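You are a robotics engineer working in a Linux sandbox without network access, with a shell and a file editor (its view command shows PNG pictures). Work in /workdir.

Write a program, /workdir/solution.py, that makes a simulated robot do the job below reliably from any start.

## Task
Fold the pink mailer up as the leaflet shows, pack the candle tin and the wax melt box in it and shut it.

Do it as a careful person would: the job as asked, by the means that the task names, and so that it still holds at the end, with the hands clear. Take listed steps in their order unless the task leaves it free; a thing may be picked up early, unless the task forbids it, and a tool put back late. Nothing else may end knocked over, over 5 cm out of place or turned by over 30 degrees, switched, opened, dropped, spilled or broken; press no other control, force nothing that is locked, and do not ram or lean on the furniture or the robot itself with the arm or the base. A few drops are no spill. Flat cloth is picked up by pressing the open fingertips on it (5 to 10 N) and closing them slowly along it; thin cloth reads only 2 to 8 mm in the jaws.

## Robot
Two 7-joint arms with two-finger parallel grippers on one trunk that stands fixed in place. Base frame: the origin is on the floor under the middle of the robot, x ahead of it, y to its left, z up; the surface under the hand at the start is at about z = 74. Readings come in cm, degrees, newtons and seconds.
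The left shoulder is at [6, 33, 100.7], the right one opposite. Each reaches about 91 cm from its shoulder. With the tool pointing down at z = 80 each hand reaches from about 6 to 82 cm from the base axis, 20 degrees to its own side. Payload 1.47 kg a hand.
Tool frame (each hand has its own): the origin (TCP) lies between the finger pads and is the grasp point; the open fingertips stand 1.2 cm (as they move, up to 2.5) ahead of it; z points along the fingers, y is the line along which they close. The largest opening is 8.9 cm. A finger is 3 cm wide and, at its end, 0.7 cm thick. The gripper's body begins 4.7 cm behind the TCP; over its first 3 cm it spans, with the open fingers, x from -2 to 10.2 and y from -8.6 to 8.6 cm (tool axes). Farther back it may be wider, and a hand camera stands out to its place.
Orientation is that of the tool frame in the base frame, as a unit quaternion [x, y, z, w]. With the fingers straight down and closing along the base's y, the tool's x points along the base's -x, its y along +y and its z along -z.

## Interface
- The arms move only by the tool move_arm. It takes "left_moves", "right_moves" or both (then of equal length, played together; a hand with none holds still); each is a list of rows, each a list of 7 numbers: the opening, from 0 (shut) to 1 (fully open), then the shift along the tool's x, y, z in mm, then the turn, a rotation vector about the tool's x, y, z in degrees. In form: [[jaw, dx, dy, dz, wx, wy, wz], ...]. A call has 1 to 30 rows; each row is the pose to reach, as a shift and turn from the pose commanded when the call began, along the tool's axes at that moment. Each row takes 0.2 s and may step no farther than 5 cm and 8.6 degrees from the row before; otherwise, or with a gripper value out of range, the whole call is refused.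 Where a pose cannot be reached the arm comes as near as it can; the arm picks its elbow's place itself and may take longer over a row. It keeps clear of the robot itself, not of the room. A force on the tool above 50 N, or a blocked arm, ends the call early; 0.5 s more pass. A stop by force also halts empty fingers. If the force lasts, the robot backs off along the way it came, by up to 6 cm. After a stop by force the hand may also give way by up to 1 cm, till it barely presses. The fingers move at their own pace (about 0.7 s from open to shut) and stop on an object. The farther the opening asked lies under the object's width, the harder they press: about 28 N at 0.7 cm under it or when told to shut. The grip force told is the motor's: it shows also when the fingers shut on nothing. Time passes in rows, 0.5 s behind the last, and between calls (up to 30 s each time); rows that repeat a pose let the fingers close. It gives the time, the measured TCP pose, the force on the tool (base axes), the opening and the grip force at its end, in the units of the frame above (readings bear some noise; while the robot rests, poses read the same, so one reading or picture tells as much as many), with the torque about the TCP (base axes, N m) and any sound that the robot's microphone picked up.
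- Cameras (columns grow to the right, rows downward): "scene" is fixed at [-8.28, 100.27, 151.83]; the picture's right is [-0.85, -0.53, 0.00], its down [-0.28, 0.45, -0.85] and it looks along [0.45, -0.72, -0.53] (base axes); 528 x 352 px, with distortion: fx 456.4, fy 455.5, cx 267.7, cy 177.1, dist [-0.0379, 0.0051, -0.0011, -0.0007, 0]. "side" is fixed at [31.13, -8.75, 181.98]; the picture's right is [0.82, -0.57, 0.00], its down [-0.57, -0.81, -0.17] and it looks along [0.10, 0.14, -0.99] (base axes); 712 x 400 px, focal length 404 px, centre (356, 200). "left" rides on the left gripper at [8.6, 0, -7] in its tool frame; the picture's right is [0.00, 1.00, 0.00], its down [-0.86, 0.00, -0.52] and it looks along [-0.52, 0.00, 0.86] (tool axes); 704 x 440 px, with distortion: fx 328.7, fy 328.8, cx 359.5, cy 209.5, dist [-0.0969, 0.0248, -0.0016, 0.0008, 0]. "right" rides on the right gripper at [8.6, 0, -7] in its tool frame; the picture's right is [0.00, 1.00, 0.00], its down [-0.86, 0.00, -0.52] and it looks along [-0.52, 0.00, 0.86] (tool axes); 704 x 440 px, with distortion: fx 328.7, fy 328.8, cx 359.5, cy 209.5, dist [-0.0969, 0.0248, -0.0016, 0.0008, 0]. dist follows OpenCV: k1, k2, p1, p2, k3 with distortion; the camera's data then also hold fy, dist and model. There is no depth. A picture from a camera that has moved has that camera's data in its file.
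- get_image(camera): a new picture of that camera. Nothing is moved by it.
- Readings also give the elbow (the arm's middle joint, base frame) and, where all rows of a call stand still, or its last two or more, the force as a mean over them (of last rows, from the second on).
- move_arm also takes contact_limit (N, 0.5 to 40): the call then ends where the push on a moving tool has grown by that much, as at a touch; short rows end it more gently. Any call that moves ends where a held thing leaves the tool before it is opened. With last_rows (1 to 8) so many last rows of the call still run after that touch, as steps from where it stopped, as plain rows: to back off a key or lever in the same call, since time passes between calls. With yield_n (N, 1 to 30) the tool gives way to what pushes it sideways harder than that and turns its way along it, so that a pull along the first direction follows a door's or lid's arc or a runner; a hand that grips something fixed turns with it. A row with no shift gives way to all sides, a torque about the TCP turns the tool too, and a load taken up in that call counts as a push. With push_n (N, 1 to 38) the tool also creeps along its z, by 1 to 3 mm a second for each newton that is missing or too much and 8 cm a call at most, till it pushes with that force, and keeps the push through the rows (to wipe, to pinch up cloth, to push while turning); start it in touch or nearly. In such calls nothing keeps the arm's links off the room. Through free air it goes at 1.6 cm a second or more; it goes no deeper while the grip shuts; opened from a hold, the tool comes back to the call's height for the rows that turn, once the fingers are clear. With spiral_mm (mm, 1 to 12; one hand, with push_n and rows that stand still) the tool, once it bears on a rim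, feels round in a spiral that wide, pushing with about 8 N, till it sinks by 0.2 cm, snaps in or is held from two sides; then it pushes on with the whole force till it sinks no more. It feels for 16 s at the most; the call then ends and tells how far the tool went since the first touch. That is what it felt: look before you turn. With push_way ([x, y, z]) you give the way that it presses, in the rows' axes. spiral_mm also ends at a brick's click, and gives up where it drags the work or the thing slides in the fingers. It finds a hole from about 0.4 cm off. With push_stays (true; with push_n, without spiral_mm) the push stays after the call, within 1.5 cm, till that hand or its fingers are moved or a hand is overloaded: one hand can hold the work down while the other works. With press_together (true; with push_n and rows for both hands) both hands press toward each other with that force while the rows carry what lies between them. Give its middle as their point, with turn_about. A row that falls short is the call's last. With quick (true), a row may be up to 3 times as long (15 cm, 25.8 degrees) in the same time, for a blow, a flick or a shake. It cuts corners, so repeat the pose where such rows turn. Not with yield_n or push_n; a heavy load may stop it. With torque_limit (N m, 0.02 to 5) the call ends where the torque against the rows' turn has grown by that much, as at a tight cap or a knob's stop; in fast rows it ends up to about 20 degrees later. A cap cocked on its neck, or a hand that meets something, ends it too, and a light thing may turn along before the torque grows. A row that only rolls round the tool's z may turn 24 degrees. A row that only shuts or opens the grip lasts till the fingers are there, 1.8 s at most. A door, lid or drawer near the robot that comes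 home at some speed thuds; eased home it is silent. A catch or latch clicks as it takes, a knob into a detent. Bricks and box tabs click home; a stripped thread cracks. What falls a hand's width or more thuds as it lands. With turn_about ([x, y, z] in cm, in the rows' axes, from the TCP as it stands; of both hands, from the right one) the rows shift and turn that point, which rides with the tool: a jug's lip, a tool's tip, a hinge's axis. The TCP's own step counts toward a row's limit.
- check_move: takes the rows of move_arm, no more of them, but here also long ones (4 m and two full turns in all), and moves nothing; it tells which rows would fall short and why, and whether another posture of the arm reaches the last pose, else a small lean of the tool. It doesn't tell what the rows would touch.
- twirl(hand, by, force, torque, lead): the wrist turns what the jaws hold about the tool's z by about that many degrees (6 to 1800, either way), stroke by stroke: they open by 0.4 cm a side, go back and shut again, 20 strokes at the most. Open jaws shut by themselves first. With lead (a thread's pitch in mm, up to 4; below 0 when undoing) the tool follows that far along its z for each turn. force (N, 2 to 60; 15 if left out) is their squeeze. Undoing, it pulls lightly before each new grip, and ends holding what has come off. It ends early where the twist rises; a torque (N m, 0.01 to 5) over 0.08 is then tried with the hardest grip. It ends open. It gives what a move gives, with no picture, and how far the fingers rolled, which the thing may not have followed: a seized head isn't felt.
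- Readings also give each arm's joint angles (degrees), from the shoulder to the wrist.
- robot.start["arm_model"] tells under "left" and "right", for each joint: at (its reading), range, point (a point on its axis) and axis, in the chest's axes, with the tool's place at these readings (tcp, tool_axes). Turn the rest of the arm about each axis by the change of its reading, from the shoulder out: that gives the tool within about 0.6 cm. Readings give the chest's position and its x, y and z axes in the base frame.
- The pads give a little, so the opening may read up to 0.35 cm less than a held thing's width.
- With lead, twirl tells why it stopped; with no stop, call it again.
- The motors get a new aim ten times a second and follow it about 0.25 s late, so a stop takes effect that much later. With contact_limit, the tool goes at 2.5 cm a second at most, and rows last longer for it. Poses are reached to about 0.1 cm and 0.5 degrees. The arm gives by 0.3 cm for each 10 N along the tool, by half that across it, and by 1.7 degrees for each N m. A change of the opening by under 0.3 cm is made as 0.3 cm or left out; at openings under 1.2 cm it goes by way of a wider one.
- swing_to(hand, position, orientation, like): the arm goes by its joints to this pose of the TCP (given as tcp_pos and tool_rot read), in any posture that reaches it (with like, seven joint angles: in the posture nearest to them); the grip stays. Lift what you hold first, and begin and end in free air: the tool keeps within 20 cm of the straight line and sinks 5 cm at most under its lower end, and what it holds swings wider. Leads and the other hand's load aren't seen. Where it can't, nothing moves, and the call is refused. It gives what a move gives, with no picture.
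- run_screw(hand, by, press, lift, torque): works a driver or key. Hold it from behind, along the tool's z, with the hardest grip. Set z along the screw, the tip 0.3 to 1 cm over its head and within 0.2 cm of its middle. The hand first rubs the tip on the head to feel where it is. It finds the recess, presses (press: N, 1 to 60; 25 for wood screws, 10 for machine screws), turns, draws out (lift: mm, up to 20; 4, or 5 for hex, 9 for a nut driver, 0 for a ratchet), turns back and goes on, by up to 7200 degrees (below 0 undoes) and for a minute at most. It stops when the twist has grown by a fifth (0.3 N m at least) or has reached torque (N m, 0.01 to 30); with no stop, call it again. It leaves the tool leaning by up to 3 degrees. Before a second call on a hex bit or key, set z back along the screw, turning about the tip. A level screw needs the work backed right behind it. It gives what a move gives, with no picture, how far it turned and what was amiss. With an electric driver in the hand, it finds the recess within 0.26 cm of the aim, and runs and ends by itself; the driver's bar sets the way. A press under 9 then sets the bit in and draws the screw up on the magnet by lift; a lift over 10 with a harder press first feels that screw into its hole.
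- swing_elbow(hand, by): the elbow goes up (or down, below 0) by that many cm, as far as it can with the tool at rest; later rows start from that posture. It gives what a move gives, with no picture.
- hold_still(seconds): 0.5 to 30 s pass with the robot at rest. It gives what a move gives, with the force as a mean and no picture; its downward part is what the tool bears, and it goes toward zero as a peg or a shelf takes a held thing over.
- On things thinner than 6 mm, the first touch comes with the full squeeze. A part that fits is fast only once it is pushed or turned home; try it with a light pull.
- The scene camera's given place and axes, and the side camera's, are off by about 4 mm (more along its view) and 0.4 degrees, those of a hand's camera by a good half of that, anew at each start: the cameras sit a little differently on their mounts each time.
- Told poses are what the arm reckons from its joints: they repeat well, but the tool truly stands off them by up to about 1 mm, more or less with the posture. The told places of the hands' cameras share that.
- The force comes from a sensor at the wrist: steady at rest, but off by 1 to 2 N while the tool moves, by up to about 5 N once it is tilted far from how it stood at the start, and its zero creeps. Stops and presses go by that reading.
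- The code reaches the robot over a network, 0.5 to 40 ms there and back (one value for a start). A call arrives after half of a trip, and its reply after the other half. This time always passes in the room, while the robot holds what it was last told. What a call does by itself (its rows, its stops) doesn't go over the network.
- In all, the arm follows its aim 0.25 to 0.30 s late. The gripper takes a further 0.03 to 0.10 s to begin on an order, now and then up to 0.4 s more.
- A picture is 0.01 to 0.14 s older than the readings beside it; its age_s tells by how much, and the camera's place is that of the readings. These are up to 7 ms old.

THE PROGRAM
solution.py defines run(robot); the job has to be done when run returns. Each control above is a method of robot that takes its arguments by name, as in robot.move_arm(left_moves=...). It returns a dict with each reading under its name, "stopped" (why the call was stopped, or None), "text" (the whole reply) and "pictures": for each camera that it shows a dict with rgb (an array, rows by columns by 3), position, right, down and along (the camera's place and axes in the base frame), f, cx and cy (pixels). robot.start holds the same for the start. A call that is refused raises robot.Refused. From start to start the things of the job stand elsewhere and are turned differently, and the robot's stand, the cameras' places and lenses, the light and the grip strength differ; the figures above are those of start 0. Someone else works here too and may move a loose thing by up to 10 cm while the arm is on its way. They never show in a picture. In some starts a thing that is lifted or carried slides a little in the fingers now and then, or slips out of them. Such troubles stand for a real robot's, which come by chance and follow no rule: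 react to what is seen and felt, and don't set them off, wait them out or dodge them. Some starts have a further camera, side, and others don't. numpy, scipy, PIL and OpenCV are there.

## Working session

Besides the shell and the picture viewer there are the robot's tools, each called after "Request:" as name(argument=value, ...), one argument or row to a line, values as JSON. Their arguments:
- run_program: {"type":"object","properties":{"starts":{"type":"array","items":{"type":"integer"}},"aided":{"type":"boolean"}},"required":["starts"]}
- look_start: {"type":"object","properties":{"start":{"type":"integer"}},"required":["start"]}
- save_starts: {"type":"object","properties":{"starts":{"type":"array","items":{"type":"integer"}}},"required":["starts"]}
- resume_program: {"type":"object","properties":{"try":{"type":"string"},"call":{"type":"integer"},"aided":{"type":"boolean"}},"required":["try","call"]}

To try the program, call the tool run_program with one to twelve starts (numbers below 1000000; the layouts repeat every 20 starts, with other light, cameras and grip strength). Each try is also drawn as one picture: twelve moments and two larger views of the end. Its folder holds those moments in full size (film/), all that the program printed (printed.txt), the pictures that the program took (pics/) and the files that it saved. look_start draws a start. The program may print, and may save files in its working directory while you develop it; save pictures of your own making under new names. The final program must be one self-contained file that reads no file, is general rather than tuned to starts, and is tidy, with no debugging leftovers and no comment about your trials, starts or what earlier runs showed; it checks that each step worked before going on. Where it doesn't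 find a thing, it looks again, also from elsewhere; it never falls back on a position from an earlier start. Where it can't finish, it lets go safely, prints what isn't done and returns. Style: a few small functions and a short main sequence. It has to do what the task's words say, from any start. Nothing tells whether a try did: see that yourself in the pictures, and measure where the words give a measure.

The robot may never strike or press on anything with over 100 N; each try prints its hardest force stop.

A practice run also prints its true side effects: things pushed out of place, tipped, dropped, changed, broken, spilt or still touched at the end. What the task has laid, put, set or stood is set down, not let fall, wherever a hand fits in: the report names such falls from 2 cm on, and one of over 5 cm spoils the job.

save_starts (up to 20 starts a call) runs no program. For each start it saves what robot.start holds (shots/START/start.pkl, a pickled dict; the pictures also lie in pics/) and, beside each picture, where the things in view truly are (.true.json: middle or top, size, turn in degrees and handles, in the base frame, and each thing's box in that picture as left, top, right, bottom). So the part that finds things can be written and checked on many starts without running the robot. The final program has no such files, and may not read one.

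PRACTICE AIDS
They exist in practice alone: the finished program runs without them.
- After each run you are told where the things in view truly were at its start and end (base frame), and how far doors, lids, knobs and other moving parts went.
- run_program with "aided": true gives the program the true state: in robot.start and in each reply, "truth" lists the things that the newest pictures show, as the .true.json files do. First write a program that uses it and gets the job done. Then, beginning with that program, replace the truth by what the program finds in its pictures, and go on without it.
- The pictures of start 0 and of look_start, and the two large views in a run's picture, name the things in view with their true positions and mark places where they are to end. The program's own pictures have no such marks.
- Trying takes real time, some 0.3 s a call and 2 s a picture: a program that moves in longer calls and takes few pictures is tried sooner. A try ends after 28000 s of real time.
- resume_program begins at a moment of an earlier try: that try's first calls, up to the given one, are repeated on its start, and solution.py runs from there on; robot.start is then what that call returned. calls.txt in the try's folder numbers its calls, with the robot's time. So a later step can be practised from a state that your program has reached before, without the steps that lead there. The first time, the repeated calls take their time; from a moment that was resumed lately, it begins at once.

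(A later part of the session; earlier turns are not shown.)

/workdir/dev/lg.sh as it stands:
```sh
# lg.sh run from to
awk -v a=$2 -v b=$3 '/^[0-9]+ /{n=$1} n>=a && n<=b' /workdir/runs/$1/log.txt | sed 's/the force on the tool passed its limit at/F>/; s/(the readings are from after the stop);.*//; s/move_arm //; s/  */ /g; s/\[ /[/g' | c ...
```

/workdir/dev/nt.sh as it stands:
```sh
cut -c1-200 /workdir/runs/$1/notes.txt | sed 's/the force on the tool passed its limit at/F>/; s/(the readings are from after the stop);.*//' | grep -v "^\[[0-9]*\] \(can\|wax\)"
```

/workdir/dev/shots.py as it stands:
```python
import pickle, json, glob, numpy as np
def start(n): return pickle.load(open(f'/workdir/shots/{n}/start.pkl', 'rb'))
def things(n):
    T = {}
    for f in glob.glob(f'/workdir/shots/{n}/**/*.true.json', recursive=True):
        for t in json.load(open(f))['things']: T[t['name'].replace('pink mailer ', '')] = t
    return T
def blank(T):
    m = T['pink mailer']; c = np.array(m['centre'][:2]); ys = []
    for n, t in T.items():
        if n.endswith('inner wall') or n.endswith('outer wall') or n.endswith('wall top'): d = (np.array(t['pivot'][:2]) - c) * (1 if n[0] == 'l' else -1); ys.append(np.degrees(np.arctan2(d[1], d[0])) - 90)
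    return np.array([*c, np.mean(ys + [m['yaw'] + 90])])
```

```bash
cd /workdir; sh dev/lg.sh 055_start17 214 236 | sed 's/^\([0-9]*\) .*\/\([a-z_]*\/[a-z_]*\) t=/\1 \2 t=/' | sed 's/ q=.*//'; for s in 19 15 17; do grep -n "lock\|click" runs/055_start$s/log.txt | sed 's/move_arm [^ ]*\/\([a-z_]*\) t=/\1 t=/' | cut -c1-170; echo; done
```

```text
214 fold_side_walls/lift t=507.9 
 l p=[42.36 21.9 83.6 ] F=[-0.3 2.9 1.4] o=6.4 g=0.5
215 fold_side_walls/lift t=510.1 
 l p=[42.31 20.23 82.4 ] F=[-1.3 1.7 2.7] o=4.24 g=0.6
216 fold_side_walls/roll t=513.5 
 l p=[41.57 21.2 79.28] F=[0.6 2.6 10.2] o=1.04 g=6.4
217 fold_side_walls/lock t=515.2 heard: click, click | stopped in row 6 (left hand): the held thing left the tool; 
 l p=[41.47 21.26 77.82] F=[-1.78 5.83 19.75] o=0.97 g=4.8
218 fold_side_walls/lock t=516.7 stopped in row 6 (left hand): the held thing left the tool; 
 l p=[41.55 21.19 77.79] F=[-4.34 5.5 20.54] o=0.97 g=4.6
219 fold_side_walls/lock t=517.6 
 l p=[41.45 21.21 77.87] F=[0.3 2.5 9.3] o=0.97 g=4.8
220 fold_side_walls/lock t=520.6 
 l p=[41.54 21.17 77.78] F=[-8.01 6.16 37.12] o=0.97 g=4.7
221 lock/lift t=521.5 
 l p=[41.37 21.27 78.24] F=[2.4 0.9 -2.5] o=0.91 g=4.7
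222 fold_side_walls/lock t=524.4 
 l p=[41.51 21.19 77.77] F=[-7.81 5.85 34.13] o=0.91 g=4.2
223 fold_side_walls/lock t=527.4 
 l p=[41.54 21.17 77.76] F=[-8.57 6.34 38.08] o=0.97 g=4.3
224 lock/lift t=528.1 
 l p=[41.37 21.33 78.24] F=[2.8 1.6 -1.4] o=0.91 g=4.0
225 fold_side_walls/lock t=531.1 
 l p=[41.53 21.15 77.77] F=[-7.61 6.22 34.16] o=0.91 g=4.4
226 fold_side_walls/lock t=534.0 
 l p=[41.56 21.14 77.76] F=[-6.9 6.8 37.59] o=0.97 g=4.6
227 lock/lift t=534.8 
 l p=[41.39 21.29 78.22] F=[2. 2.8 -1.2] o=0.97 g=5.0
228 fold_side_walls/lock t=536.1 stopped in row 5 (left hand): F> 51 N 
 l p=[41.51 21.18 77.8 ] F=[-3.89 5.05 19.64] o=0.97 g=4.4
[228] lock stopped in row 5 (left hand): F> 51 N 
[228] While pressing the left wall: stopped in row 5 (left hand): F> 51 N 
229 fold_side_walls/lock t=537.3 stopped in row 4 (left hand): F> 51 N 
 l p=[41.54 21.14 77.75] F=[-8.12 8.34 31.51] o=0.97 g=4.3
[229] lock stopped in row 4 (left hand): F> 51 N 
[229] While pressing the left wall: stopped in row 4 (left hand): F> 51 N 
230 lock/lift t=538.1 
 l p=[41.54 21.25 78.98] F=[1.5 3.4 -4.3] o=1.04 g=6.3
 r p=[41.4 3.2 80.14] F=[-0.7 -2.8 3.4] o=1.01 g=19.3
[230] Setback: no click
231 fold_side_walls/let_go t=539.2 
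 l p=[41.59 21.16 79.55] F=[0.53 0.62 0.69] o=2.6 g=0.0
 r p=[41.23 3.24 80.29] F=[0.48 0.43 -0.18] o=2.49 g=0.0
232 look/withdraw t=541.6 
 l p=[40.06 32.29 100.09] F=[-0.6 1.1 0.4] o=8.87 g=0.0
 r p=[39. -7.71 100. ] F=[0.5 0.4 -0.6] o=8.87 g=0.0
233 face/swing t=546.2 
 l p=[40.21 32.32 99.94] F=[-0.7 0.5 0.3] o=8.87 g=0.0
234 face/swing t=551.6 
 r p=[38.95 -7.72 99.98] F=[0.6 0.5 -0.5] o=8.87 g=0.1
[236] (41.9,12.4,-2.1) e(0.1,-0.1,-0.7) LFE=90/83 LOW=90/104 LWT=93/0 LIW=87/36 FIXED LWT LOW LIW
[236] == 6 done t=552 
379:191 lock t=455.7 
382:192 lock t=458.7 
385:193 lift t=459.5 
388:194 lock t=462.4 
391:195 lock t=464.3 heard: click, click | stopped in row 7 (right hand): the held thing left the tool; 
394:196 lock t=465.7 stopped in row 5 (right hand): the held thing left the tool; 
397:197 lock t=466.7 
399:198 lift t=467.4 
402:199 lock t=469.0 stopped in row 6 (right hand): the held thing left the tool; 
404:200 lock t=471.0 
406:201 lock t=473.9 
408:202 lift t=474.7 
410:203 lock t=477.6 
412:204 lock t=480.6 
414:205 lift t=481.4 
417:[205] Setback: no click
439:217 lock t=520.0 heard: click, click
441:[217] lock heard: click, click
442:218 lock t=521.3 

378:187 lock t=447.0 
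381:188 lock t=449.9 
384:189 lift t=451.2 
387:190 lock t=453.7 heard: click, click | stopped in row 10 (right hand): the held thing left the tool; 
390:191 lock t=455.1 stopped in row 3 (right hand): the held thing left the tool; 
392:192 lock t=455.8 
395:193 lock t=457.1 stopped in row 4 (right hand): the held thing left the tool; 
397:194 lock t=458.4 stopped in row 4 (right hand): the held thing left the tool; 
399:195 lock t=459.8 stopped in row 5 (right hand): the held thing left the tool; 
402:196 lock t=460.7 
405:197 lift t=461.4 
408:198 lock t=462.9 stopped in row 5 (right hand): the held thing left the tool; 
410:199 lock t=464.4 stopped in row 6 (right hand): the held thing left the tool; 
413:200 lock t=465.6 
416:201 lock t=467.1 stopped in row 5 (right hand): the held thing left the tool; 
418:202 lock t=468.5 stopped in row 5 (right hand): the held thing left the tool; 
420:203 lock t=470.0 stopped in row 4 (right hand): the held thing left the tool; 
423:204 lock t=470.8 
426:205 lift t=471.5 
429:206 lock t=474.5 
431:207 lock t=477.4 
433:208 lift t=478.2 
436:[208] Setback: no click
458:220 lock t=517.2 heard: click, click
460:[220] lock heard: click, click
461:221 lock t=518.5 

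378:189 lock t=450.6 stopped in row 7 (right hand): the held thing left the tool; 
381:190 lock t=452.3 heard: click, click | stopped in row 6 (right hand): the held thing left the tool; 
383:191 lock t=453.1 
386:192 lock t=454.5 stopped in row 5 (right hand): the held thing left the tool; 
388:193 lock t=456.1 stopped in row 6 (right hand): the held thing left the tool; 
391:194 lock t=457.5 stopped in row 3 (right hand): the held thing left the tool; 
393:195 lock t=458.3 
396:196 lift t=459.0 
399:197 lock t=462.0 
402:198 lock t=464.9 
405:199 lift t=465.7 
408:200 lock t=468.6 
411:201 lock t=471.6 
414:202 lift t=472.4 
417:203 lock t=475.3 
420:204 lock t=478.3 
423:205 lift t=479.0 
426:[205] Setback: no click
448:217 lock t=515.2 heard: click, click | stopped in row 6 (left hand): the held thing left the tool; 
450:218 lock t=516.7 stopped in row 6 (left hand): the held thing left the tool; 
452:219 lock t=517.6 
454:220 lock t=520.6 
456:221 lift t=521.5 
458:222 lock t=524.4 
460:223 lock t=527.4 
462:224 lift t=528.1 
464:225 lock t=531.1 
466:226 lock t=534.0 
468:227 lift t=534.8 
470:228 lock t=536.1 stopped in row 5 (left hand): the force on the tool passed its limit at 51 N (the readings are from after the stop); 
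472:[228] lock stopped in row 5 (left hand): the force on the tool passed its limit at 51 N (the readings are from after the stop); 
474:229 lock t=537.3 stopped in row 4 (left hand): the force on the tool passed its limit at 51 N (the readings are from after the stop); 
476:[229] lock stopped in row 4 (left hand): the force on the tool passed its limit at 51 N (the readings are from after the stop); 
478:230 lift t=538.1 
481:[230] Setback: no click
```

```bash
cd /workdir; sed -i "s#^awk.*#awk -v a=\$2 -v b=\$3 '/^[0-9]+ /{n=\$1} n>=a \&\& n<=b' /workdir/runs/\$1/log.txt | sed 's/the force on the tool passed its limit at/F>/; s/(the readings are from after the stop);.*//; s/move_arm //; s/  */ /g; s/\\\\[ /[/g; s@^\\\\([0-9]*\\\\) .*/\\\\([a-z_]*/[a-z_]*\\\\) t=@\\\\1 \\\\2 t=@' | cut -c1-190#" dev/lg.sh; cat dev/lg.sh; sh dev/nt.sh 055_start15 | head -24; sh dev/lg.sh 055_start15 26 36; sh dev/lg.sh 055_start15 146 168
```

```text
# lg.sh run from to
awk -v a=$2 -v b=$3 '/^[0-9]+ /{n=$1} n>=a && n<=b' /workdir/runs/$1/log.txt | sed 's/the force on the tool passed its limit at/F>/; s/(the readings are from after the stop);.*//; s/move_arm //; s/  */ /g; s/\[ /[/g; s@^\([0-9]*\) .*/\([a-z_]*/[a-z_]*\) t=@\1 \2 t=@' | cut -c1-190
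[12] == 0 done t=18 edge 40.00
[27] (53.4,21.4,4.2) e(0.1,0.1,0.4)
[27] == 1 done t=46 
[30] drag stopped in row 13 (left hand): F> 50 N 
[30] Setback: stopped in row 13 (left hand): F> 50 N 
[34] (52.2,15.4,2.1) e(-0.0,0.1,0.2)
[40] (50.9,11.7,0.2) e(0.1,0.2,0.2)
[53] (51.0,11.7,1.2) e(0.0,0.1,0.3) FW=80/80
[61] (41.9,16.9,0.0) e(0.0,0.1,0.3)
[61] == 2 done t=120 
[72] (41.7,16.4,0.2) e(0.0,0.1,0.3) LIW=15/14
[84] (41.7,17.0,0.2) e(-0.0,0.2,0.1) RIW=20/20
[84] == 3 done t=171 
[96] (41.3,16.9,0.0) e(0.0,0.1,0.4)
[108] (40.6,16.8,0.2) e(0.0,0.2,0.3)
[124] (40.5,16.8,0.0) e(0.0,0.2,0.7) lid=1/4 TF=1/-1
[124] == 4 done t=279 
[132] (46.6,11.9,0.3) e(0.1,0.1,0.1)
[148] (46.6,11.9,0.0) e(0.1,0.1,0.4) LFE=87/90 LBE=86/85
[154] bend_ear stopped in row 11 (right hand): F> 50 N 
[154] Setback: stopped in row 11 (right hand): F> 50 N 
[159] (46.6,11.9,0.0) e(0.0,0.1,0.7) RFE=-1/-1 RBE=-1/-2
[174] (46.5,12.0,1.1) e(0.1,0.1,-0.2) RFE=81/76 RBE=82/77
[174] == 5 done t=410 
28 fold_front_wall/drag t=48.2 
 l p=[52.54 32.93 77.15] F=[0.1 -0.2 0.1] o=0.0 g=21.3 q=[-7 19 7 130 -4 32 93]
 r p=[54.32 10.03 77.03] F=[0.2 -0.1 0.1] o=0.0 g=22.4 q=[29 49 18 79 -17 54 141]
29 fold_front_wall/drag t=49.4 
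 l p=[52.55 32.91 76.64] F=[-1.58 -0.06 4. ] o=0.0 g=22.6 q=[-7 19 7 130 -4 31 93]
 r p=[54.38 10.04 76.71] F=[-0.72 -1.12 3.72] o=0.0 g=21.5 q=[29 50 18 79 -17 53 141]
30 fold_front_wall/drag t=52.5 stopped in row 13 (left hand): F> 50 N 
 l p=[50.77 24.08 76.66] F=[-1.4 0.5 5. ] o=0.0 g=21.9 q=[2 18 9 131 -5 31 105]
 r p=[51.08 1.31 76.73] F=[-0.1 -1. 1.3] o=0.0 g=22.0 q=[21 35 18 105 -15 42 137]
[30] drag stopped in row 13 (left hand): F> 50 N 
[30] Setback: stopped in row 13 (left hand): F> 50 N 
31 fold_front_wall/let_go t=53.6 
 l p=[50.96 24.25 77.15] F=[-0.04 -0.11 -0.15] o=1.47 g=0.1 q=[2 18 9 131 -5 31 104]
 r p=[51.08 1.32 77.24] F=[0.18 -0.27 -0.04] o=1.47 g=0.0 q=[21 35 18 105 -15 43 137]
32 look/withdraw t=55.9 
 l p=[43.29 35.67 100.07] F=[-0.1 -0.1 -0.1] o=8.88 g=0.1 q=[-7 -19 -4 131 12 70 80]
 r p=[46.65 -4.01 99.99] F=[0.2 0. -0.5] o=8.88 g=0.1 q=[11 0 20 113 12 62 111]
[34] (52.2,15.4,2.1) e(-0.0,0.1,0.2)
35 fold_front_wall/drag t=58.2 
 l p=[51.7 27.11 77.02] F=[0. 0. -0.1] o=0.0 g=21.2 q=[2 18 5 130 -4 32 100]
 r p=[52.65 4.01 77.07] F=[-0.2 -0.4 0. ] o=0.0 g=22.2 q=[25 40 16 96 -14 46 137]
36 fold_front_wall/drag t=59.4 
 l p=[51.74 27.12 76.65] F=[-1.7 0.29 4.1 ] o=0.0 g=21.8 q=[2 19 5 130 -4 31 100]
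 r p=[52.67 4.07 76.73] F=[-0.68 -1.03 3.37] o=0.0 g=22.2 q=[25 40 16 96 -14 46 137]
146 face/swing t=341.6 
 l p=[44.57 32.07 99.96] F=[-0.5 0. 0.6] o=8.88 g=0.1 q=[-8 -17 2 129 13 69 80]
[148] (46.6,11.9,0.0) e(0.1,0.1,0.4) LFE=87/90 LBE=86/85
149 face/swing t=346.6 
 r p=[44.77 -8.04 100.05] F=[0.2 0. -0.4] o=8.88 g=0.0 q=[30 -7 -2 121 12 61 -68]
150 fold_ears/hold t=348.6 
 l p=[46.59 16.99 77.76] F=[-0.5 -0.4 0.4] o=0.0 g=22.5 q=[3 13 15 139 19 26 91]
151 bear/feel t=350.3 stopped in row 6 (left hand): touch
 l p=[46.57 17.03 76.94] F=[-0.6 -0.1 1. ] o=0.0 g=22.4 q=[3 14 15 139 19 25 91]
152 press/bear t=351.5 
 l p=[46.57 17.02 76.89] F=[-5.7 1.18 13.69] o=0.0 g=22.2 q=[3 14 15 139 18 25 92]
153 hold/press t=352.4 
 l p=[46.55 17.03 76.9 ] F=[0.7 -1. 10.3] o=0.0 g=21.8 q=[3 14 15 140 19 24 91]
154 fold_ears/bend_ear t=355.0 stopped in row 11 (right hand): F> 50 N 
 r p=[55.96 -3.94 76.58] F=[0.1 1. -2. ] o=0.0 g=0.2 q=[16 40 -2 109 83 58 -143]
[154] bend_ear stopped in row 11 (right hand): F> 50 N 
[154] Setback: stopped in row 11 (right hand): F> 50 N 
155 fold_ears/let_go t=356.9 
 l p=[46.55 17.03 77.39] F=[-0.59 -0.15 0.42] o=1.47 g=0.1 q=[3 13 15 139 19 25 91]
 r p=[56.13 -4.18 77.1 ] F=[0.24 0.46 -2.54] o=0.0 g=0.0 q=[16 39 -2 110 83 58 -142]
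156 look/withdraw t=360.3 
 l p=[44.56 31.9 99.97] F=[-0.4 -0.1 0.7] o=8.88 g=0.0 q=[-6 -17 1 129 13 69 81]
 r p=[45.01 -8.17 100.07] F=[0.2 0.1 -0.6] o=8.88 g=0.1 q=[26 -7 1 120 12 61 -69]
157 face/swing t=364.5 
 r p=[44.77 -8.01 99.96] F=[0.2 -0.1 -0.4] o=8.88 g=0.0 q=[30 -7 -2 121 12 61 112]
[159] (46.6,11.9,0.0) e(0.0,0.1,0.7) RFE=-1/-1 RBE=-1/-2
160 face/swing t=369.4 
 r p=[44.84 -8.02 100.03] F=[0.1 0.1 -0.4] o=8.88 g=0.1 q=[37 -7 -8 121 11 61 -67]
161 fold_ears/hold t=372.1 
 l p=[46.65 16.94 77.68] F=[-0.6 -0.1 0.9] o=0.0 g=22.8 q=[4 13 14 139 19 26 92]
162 bear/feel t=374.0 stopped in row 7 (left hand): touch
 l p=[46.66 16.97 76.94] F=[-0.6 0. 1.2] o=0.0 g=21.7 q=[4 14 14 139 19 24 92]
163 press/bear t=375.1 
 l p=[46.69 16.97 76.9 ] F=[-5.78 1.29 14.13] o=0.0 g=22.2 q=[4 14 14 139 19 25 92]
164 hold/press t=376.1 
 l p=[46.66 16.98 76.91] F=[0.3 -1.2 10.7] o=0.0 g=21.8 q=[4 14 15 139 20 24 91]
165 fold_ears/bend_ear t=381.2 
 l p=[46.63 17.01 76.9 ] F=[0. -0.7 11.1] o=0.0 g=22.5 q=[4 14 15 139 20 24 91]
 r p=[50.59 2.88 78.58] F=[0.3 -0.8 -2.3] o=0.0 g=22.7 q=[31 29 -2 124 114 42 -149]
166 bend_ear/wait t=386.7 
 l p=[46.63 17.01 76.9 ] F=[0.01 -0.35 10.89] o=0.0 g=22.1 q=[4 14 15 139 20 24 91]
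 r p=[50.62 2.85 78.61] F=[0.38 -0.67 -2.13] o=0.0 g=22.4 q=[31 29 -2 124 114 42 -149]
167 fold_ears/bend_ear t=389.7 
 l p=[46.63 17.01 76.9 ] F=[-0.1 -0.4 11.6] o=0.0 g=22.5 q=[4 14 15 139 20 24 91]
 r p=[51.09 -8.89 82.75] F=[0.2 0.5 -2.5] o=0.0 g=22.2 q=[19 22 -10 126 82 61 -143]
168 fold_ears/bend_ear t=394.4 
 l p=[46.63 17.02 76.9 ] F=[0.2 -0.2 11. ] o=0.0 g=22.4 q=[4 14 15 139 20 24 91]
 r p=[43.39 2.85 78.44] F=[0.2 0.2 -1.6] o=0.0 g=22.3 q=[29 30 -4 122 82 60 -147]
```

```bash
cd /workdir; nproc; free -g | head -2; cat dev/dry3.py dev/fake.py; cat dev/kin.py
```

```text
2
               total        used        free      shared  buff/cache   available
Mem:               3           0           3           0           0           3
"""Offline reach check of the final program with perfect perception."""
import sys; sys.path.insert(0, '/workdir/dev')
from fake import Fake
import shots
exec(''.join(open(f'/workdir/src/{n}.py').read() for n in ('a_arms', 'b_eyes', 'c_skills', 'd_main')))
n = int(sys.argv[1]); F = Fake(n); TT = shots.things(n); import traceback
_mv = F.move_arm
def mv(**kw):
    F.tag = '/'.join(f.name for f in traceback.extract_stack()[2:-1] if f.name not in ('run', '<lambda>', 'go', 'move', 'send', 'until', 'step', 'at_station', 'bend'))
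    if 'take' in F.tag: kw.pop('contact_limit', None)
    r = _mv(**kw)
    if r['stopped']: r['stopped'] = 'as was asked'
    if 'push_n' in kw: r['text'] = 'click'
    if 'take' in F.tag or 'carry' in F.tag: r['right_opening'] += 0.8
    return r
F.move_arm = mv
_drag = drag
def drag(arms, M, goal): _drag(arms, M, goal); J.state.update(x=goal.x, y=goal.y, yaw=goal.yaw)
def look(job, expected=None):
    job.withdraw(); job.face(left=270, right=270); t = job.state['tuck flap']; job.state.update(expected or {})
    if (expected or {}).get('tuck flap') == 20: job.state['tuck flap'] = t + 15
Job.look = look; Job.view = lambda s, h: None
AT = {k: Frame(*TT[k]['centre'][:2], TT[k]['yaw']) for k in ('candle tin', 'wax melt box')}
TIN, WAX = [g._replace(find=lambda v, f, g=g: AT[g.name]) for g in (TIN, WAX)]
_carry, _shove = carry, shove
def carry(arms, good, frames, height): _carry(arms, good, frames, height); AT[good.name] = frames[-1]; print('  carried', good.name, round(frames[0].yaw), round(frames[-1].x, 1), round(frames[-1].y, 1))
def shove(arms, M, u, v, s): _shove(arms, M, u, v, s); AT['candle tin'] = M.sub(u, 5.4 * s, 0)
def survey(job):
    global J; J = job
    for yaw in (30, 150, 270): job.face(left=yaw, right=yaw)
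    job.edge = round(table_edge([View(p) for p in F.start['pictures'].values()]) / 5) * 5; job.goods = {g: AT[g.name] for g in (TIN, WAX)}
STEPS['finding the things'] = survey
run(F); print(n, 't', F.t, 'calls', F.n)
"""Offline stand-in for the robot: IK reach check and hand-hand clearance."""
import sys, pickle, numpy as np
sys.path.insert(0, '/workdir/dev')
from scipy.spatial.transform import Rotation as Rot
from kin import Arm
import geo
import os; VERB = os.environ.get('V')
class Fake:
    class Refused(Exception): pass
    def __init__(s, start=19):
        S = pickle.load(open(f'/workdir/shots/{start}/start.pkl', 'rb')); s.start = S; s.t = 0.0; s.n = 0; s.clouds = None; s.skip = ('tip', 'fin')
        s.arm = {h: Arm(h) for h in ('left', 'right')}; s.q = {h: np.radians(S[h + '_joint angles']) for h in s.arm}
        s.cmd = {h: (np.array(S[h + '_tcp_pos'], float), Rot.from_quat(S[h + '_tool_rot']).as_matrix(), 1.0) for h in s.arm}; s.tag = ''
    def reply(s, stopped=None):
        r = {'time': round(s.t, 1), 'stopped': stopped, 'text': ''}
        for h, (p, R, j) in s.cmd.items():
            r.update({h + '_tcp_pos': p, h + '_tool_rot': Rot.from_matrix(R).as_quat(), h + '_force': [0, 0, 0], h + '_moment': [0, 0, 0], h + '_opening': max(0.3, j * 8.88), h + '_grasp_force': 20, h + '_joint angles': np.degrees(s.q[h])})
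        return r
    def hold_still(s, seconds): s.t += seconds; return s.reply()
    def swing_to(s, hand, position, orientation, like):
        s.cmd[hand] = (np.array(position), Rot.from_quat(orientation).as_matrix(), s.cmd[hand][2]); s.t += 2.5
        s.q[hand], e = s.arm[hand].ik(*s.cmd[hand][:2], np.radians(like), 80)
        if e > 0.1: print('   ! swing', s.tag, hand, e)
        return s.reply()
    def move_arm(s, **kw):
        s.n += 1; c0 = dict(s.cmd); rows = {h: kw[h + '_moves'] for h in s.arm if h + '_moves' in kw}; N = len(next(iter(rows.values()))); s.t += 0.2 * N + 0.5
        worst = {h: (0, 0) for h in rows}; lim = {h: (99, 0) for h in rows}; near = (99,); nearm = (99,)
        for i in range(N):
            for h in rows:
                r = rows[h][i]; p0, R0, _ = c0[h]; a = s.arm[h]
                s.cmd[h] = (p0 + R0 @ np.array(r[1:4]) / 10, R0 @ Rot.from_rotvec(np.radians(r[4:])).as_matrix(), r[0])
                s.q[h], e = a.ik(*s.cmd[h][:2], s.q[h], 25); worst[h] = max(worst[h], (e, i))
                m = np.degrees(np.minimum(s.q[h] - a.lim[:, 0], a.lim[:, 1] - s.q[h])); lim[h] = min(lim[h], (m.min(), int(m.argmin()) + 1))
            if i % 2 == 0 or i == N - 1:
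                if np.linalg.norm(s.cmd['left'][0] - s.cmd['right'][0]) < 45:
                    near = min(near, geo.dist(s.cmd['left'], {'o': np.vstack(list(geo.hand_pts(s.cmd['right']).values()))[::3]})[0][:2])
                for h in rows:
                    if s.clouds is not None: nearm = min(nearm, geo.dist(s.cmd[h], s.clouds, s.skip)[0])
        msg = [f'{h} UNREACH {e:.1f}@{i}' for h, (e, i) in worst.items() if e > 0.1] + [f'{h} j{j} margin {m:.0f}' for h, (m, j) in lim.items() if m < 6]
        if near[0] < 4: msg.append(f'hands {near[0]:.1f} {near[1]}')
        if nearm[0] < 1.0: msg.append(f'card {nearm[0]:.1f} {nearm[1:]}')
        if VERB: msg.append(' '.join(str(np.degrees(s.q[h]).round().astype(int)) for h in rows))
        if msg: print(f'   !{s.n} {s.tag} t={s.t:.0f}', '; '.join(msg))
        if 'contact_limit' in kw: s.cmd = {h: ((c0[h][0] + s.cmd[h][0]) / 2, *s.cmd[h][1:]) for h in c0}
        return s.reply('touch' if 'contact_limit' in kw else None)
import numpy as np, pickle
from scipy.spatial.transform import Rotation as Rot
S0 = pickle.load(open('/workdir/shots/9/start.pkl', 'rb'))
class Arm:
    def __init__(s, h):
        m = S0['arm_model'][h]; s.q0 = np.radians(m['at']); s.lim = np.radians(m['range']); c = np.array([0, 0, 100.7])
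        s.p = np.array(m['point']) + c; s.a = np.array(m['axis']); s.tcp = np.array(m['tcp']) + c; s.R = np.array(m['tool_axes']).T
    def fk(s, q):
        R = np.eye(3); t = np.zeros(3); P = []; A = []
        for i in range(7):
            P.append(R @ s.p[i] + t); A.append(R @ s.a[i])
            Q = Rot.from_rotvec(s.a[i] * (q[i] - s.q0[i])).as_matrix()
            t = t + R @ (s.p[i] - Q @ s.p[i]); R = R @ Q
        return R @ s.tcp + t, R @ s.R, np.array(P), np.array(A)
    def ik(s, p, R, q, it=60):
        q = q.copy()
        for k in range(it):
            t, Q, P, A = s.fk(q)
            e = np.r_[p - t, 20 * Rot.from_matrix(R @ Q.T).as_rotvec()]
            if np.linalg.norm(e) < 0.02: break
            J = np.vstack([np.cross(A, t - P).T, 20 * A.T]); e *= min(1, 8 / np.linalg.norm(e))
            for _ in range(3):
                d = J.T @ np.linalg.solve(J @ J.T + 1.0 * np.eye(6), e)
                bad = ((q + d < s.lim[:, 0]) | (q + d > s.lim[:, 1]))
                if not bad.any(): break
                J = J * ~bad
            q = np.clip(q + d, s.lim[:, 0], s.lim[:, 1])
        t, Q, P, A = s.fk(q)
        return q, np.linalg.norm(np.r_[p - t, 20 * Rot.from_matrix(R @ Q.T).as_rotvec()])
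if __name__ == '__main__':
    for h in ('left', 'right'):
        a = Arm(h); q = a.q0.copy()
        best = max((np.linalg.norm(a.fk(np.r_[q[:3], np.radians(e), q[4:]])[2][4] - a.p[0]), e) for e in range(-3, 60))
        print(h, 'max', best, 'min', np.linalg.norm(a.fk(np.r_[q[:3], np.radians(181), q[4:]])[2][4] - a.p[0]))
    print(Arm('left').fk(np.radians([43,-51,-3,181,-27,38,-26]))[:3], Arm('right').fk(np.radians([45,74,-28,22,48,118,-144]))[:3])
```

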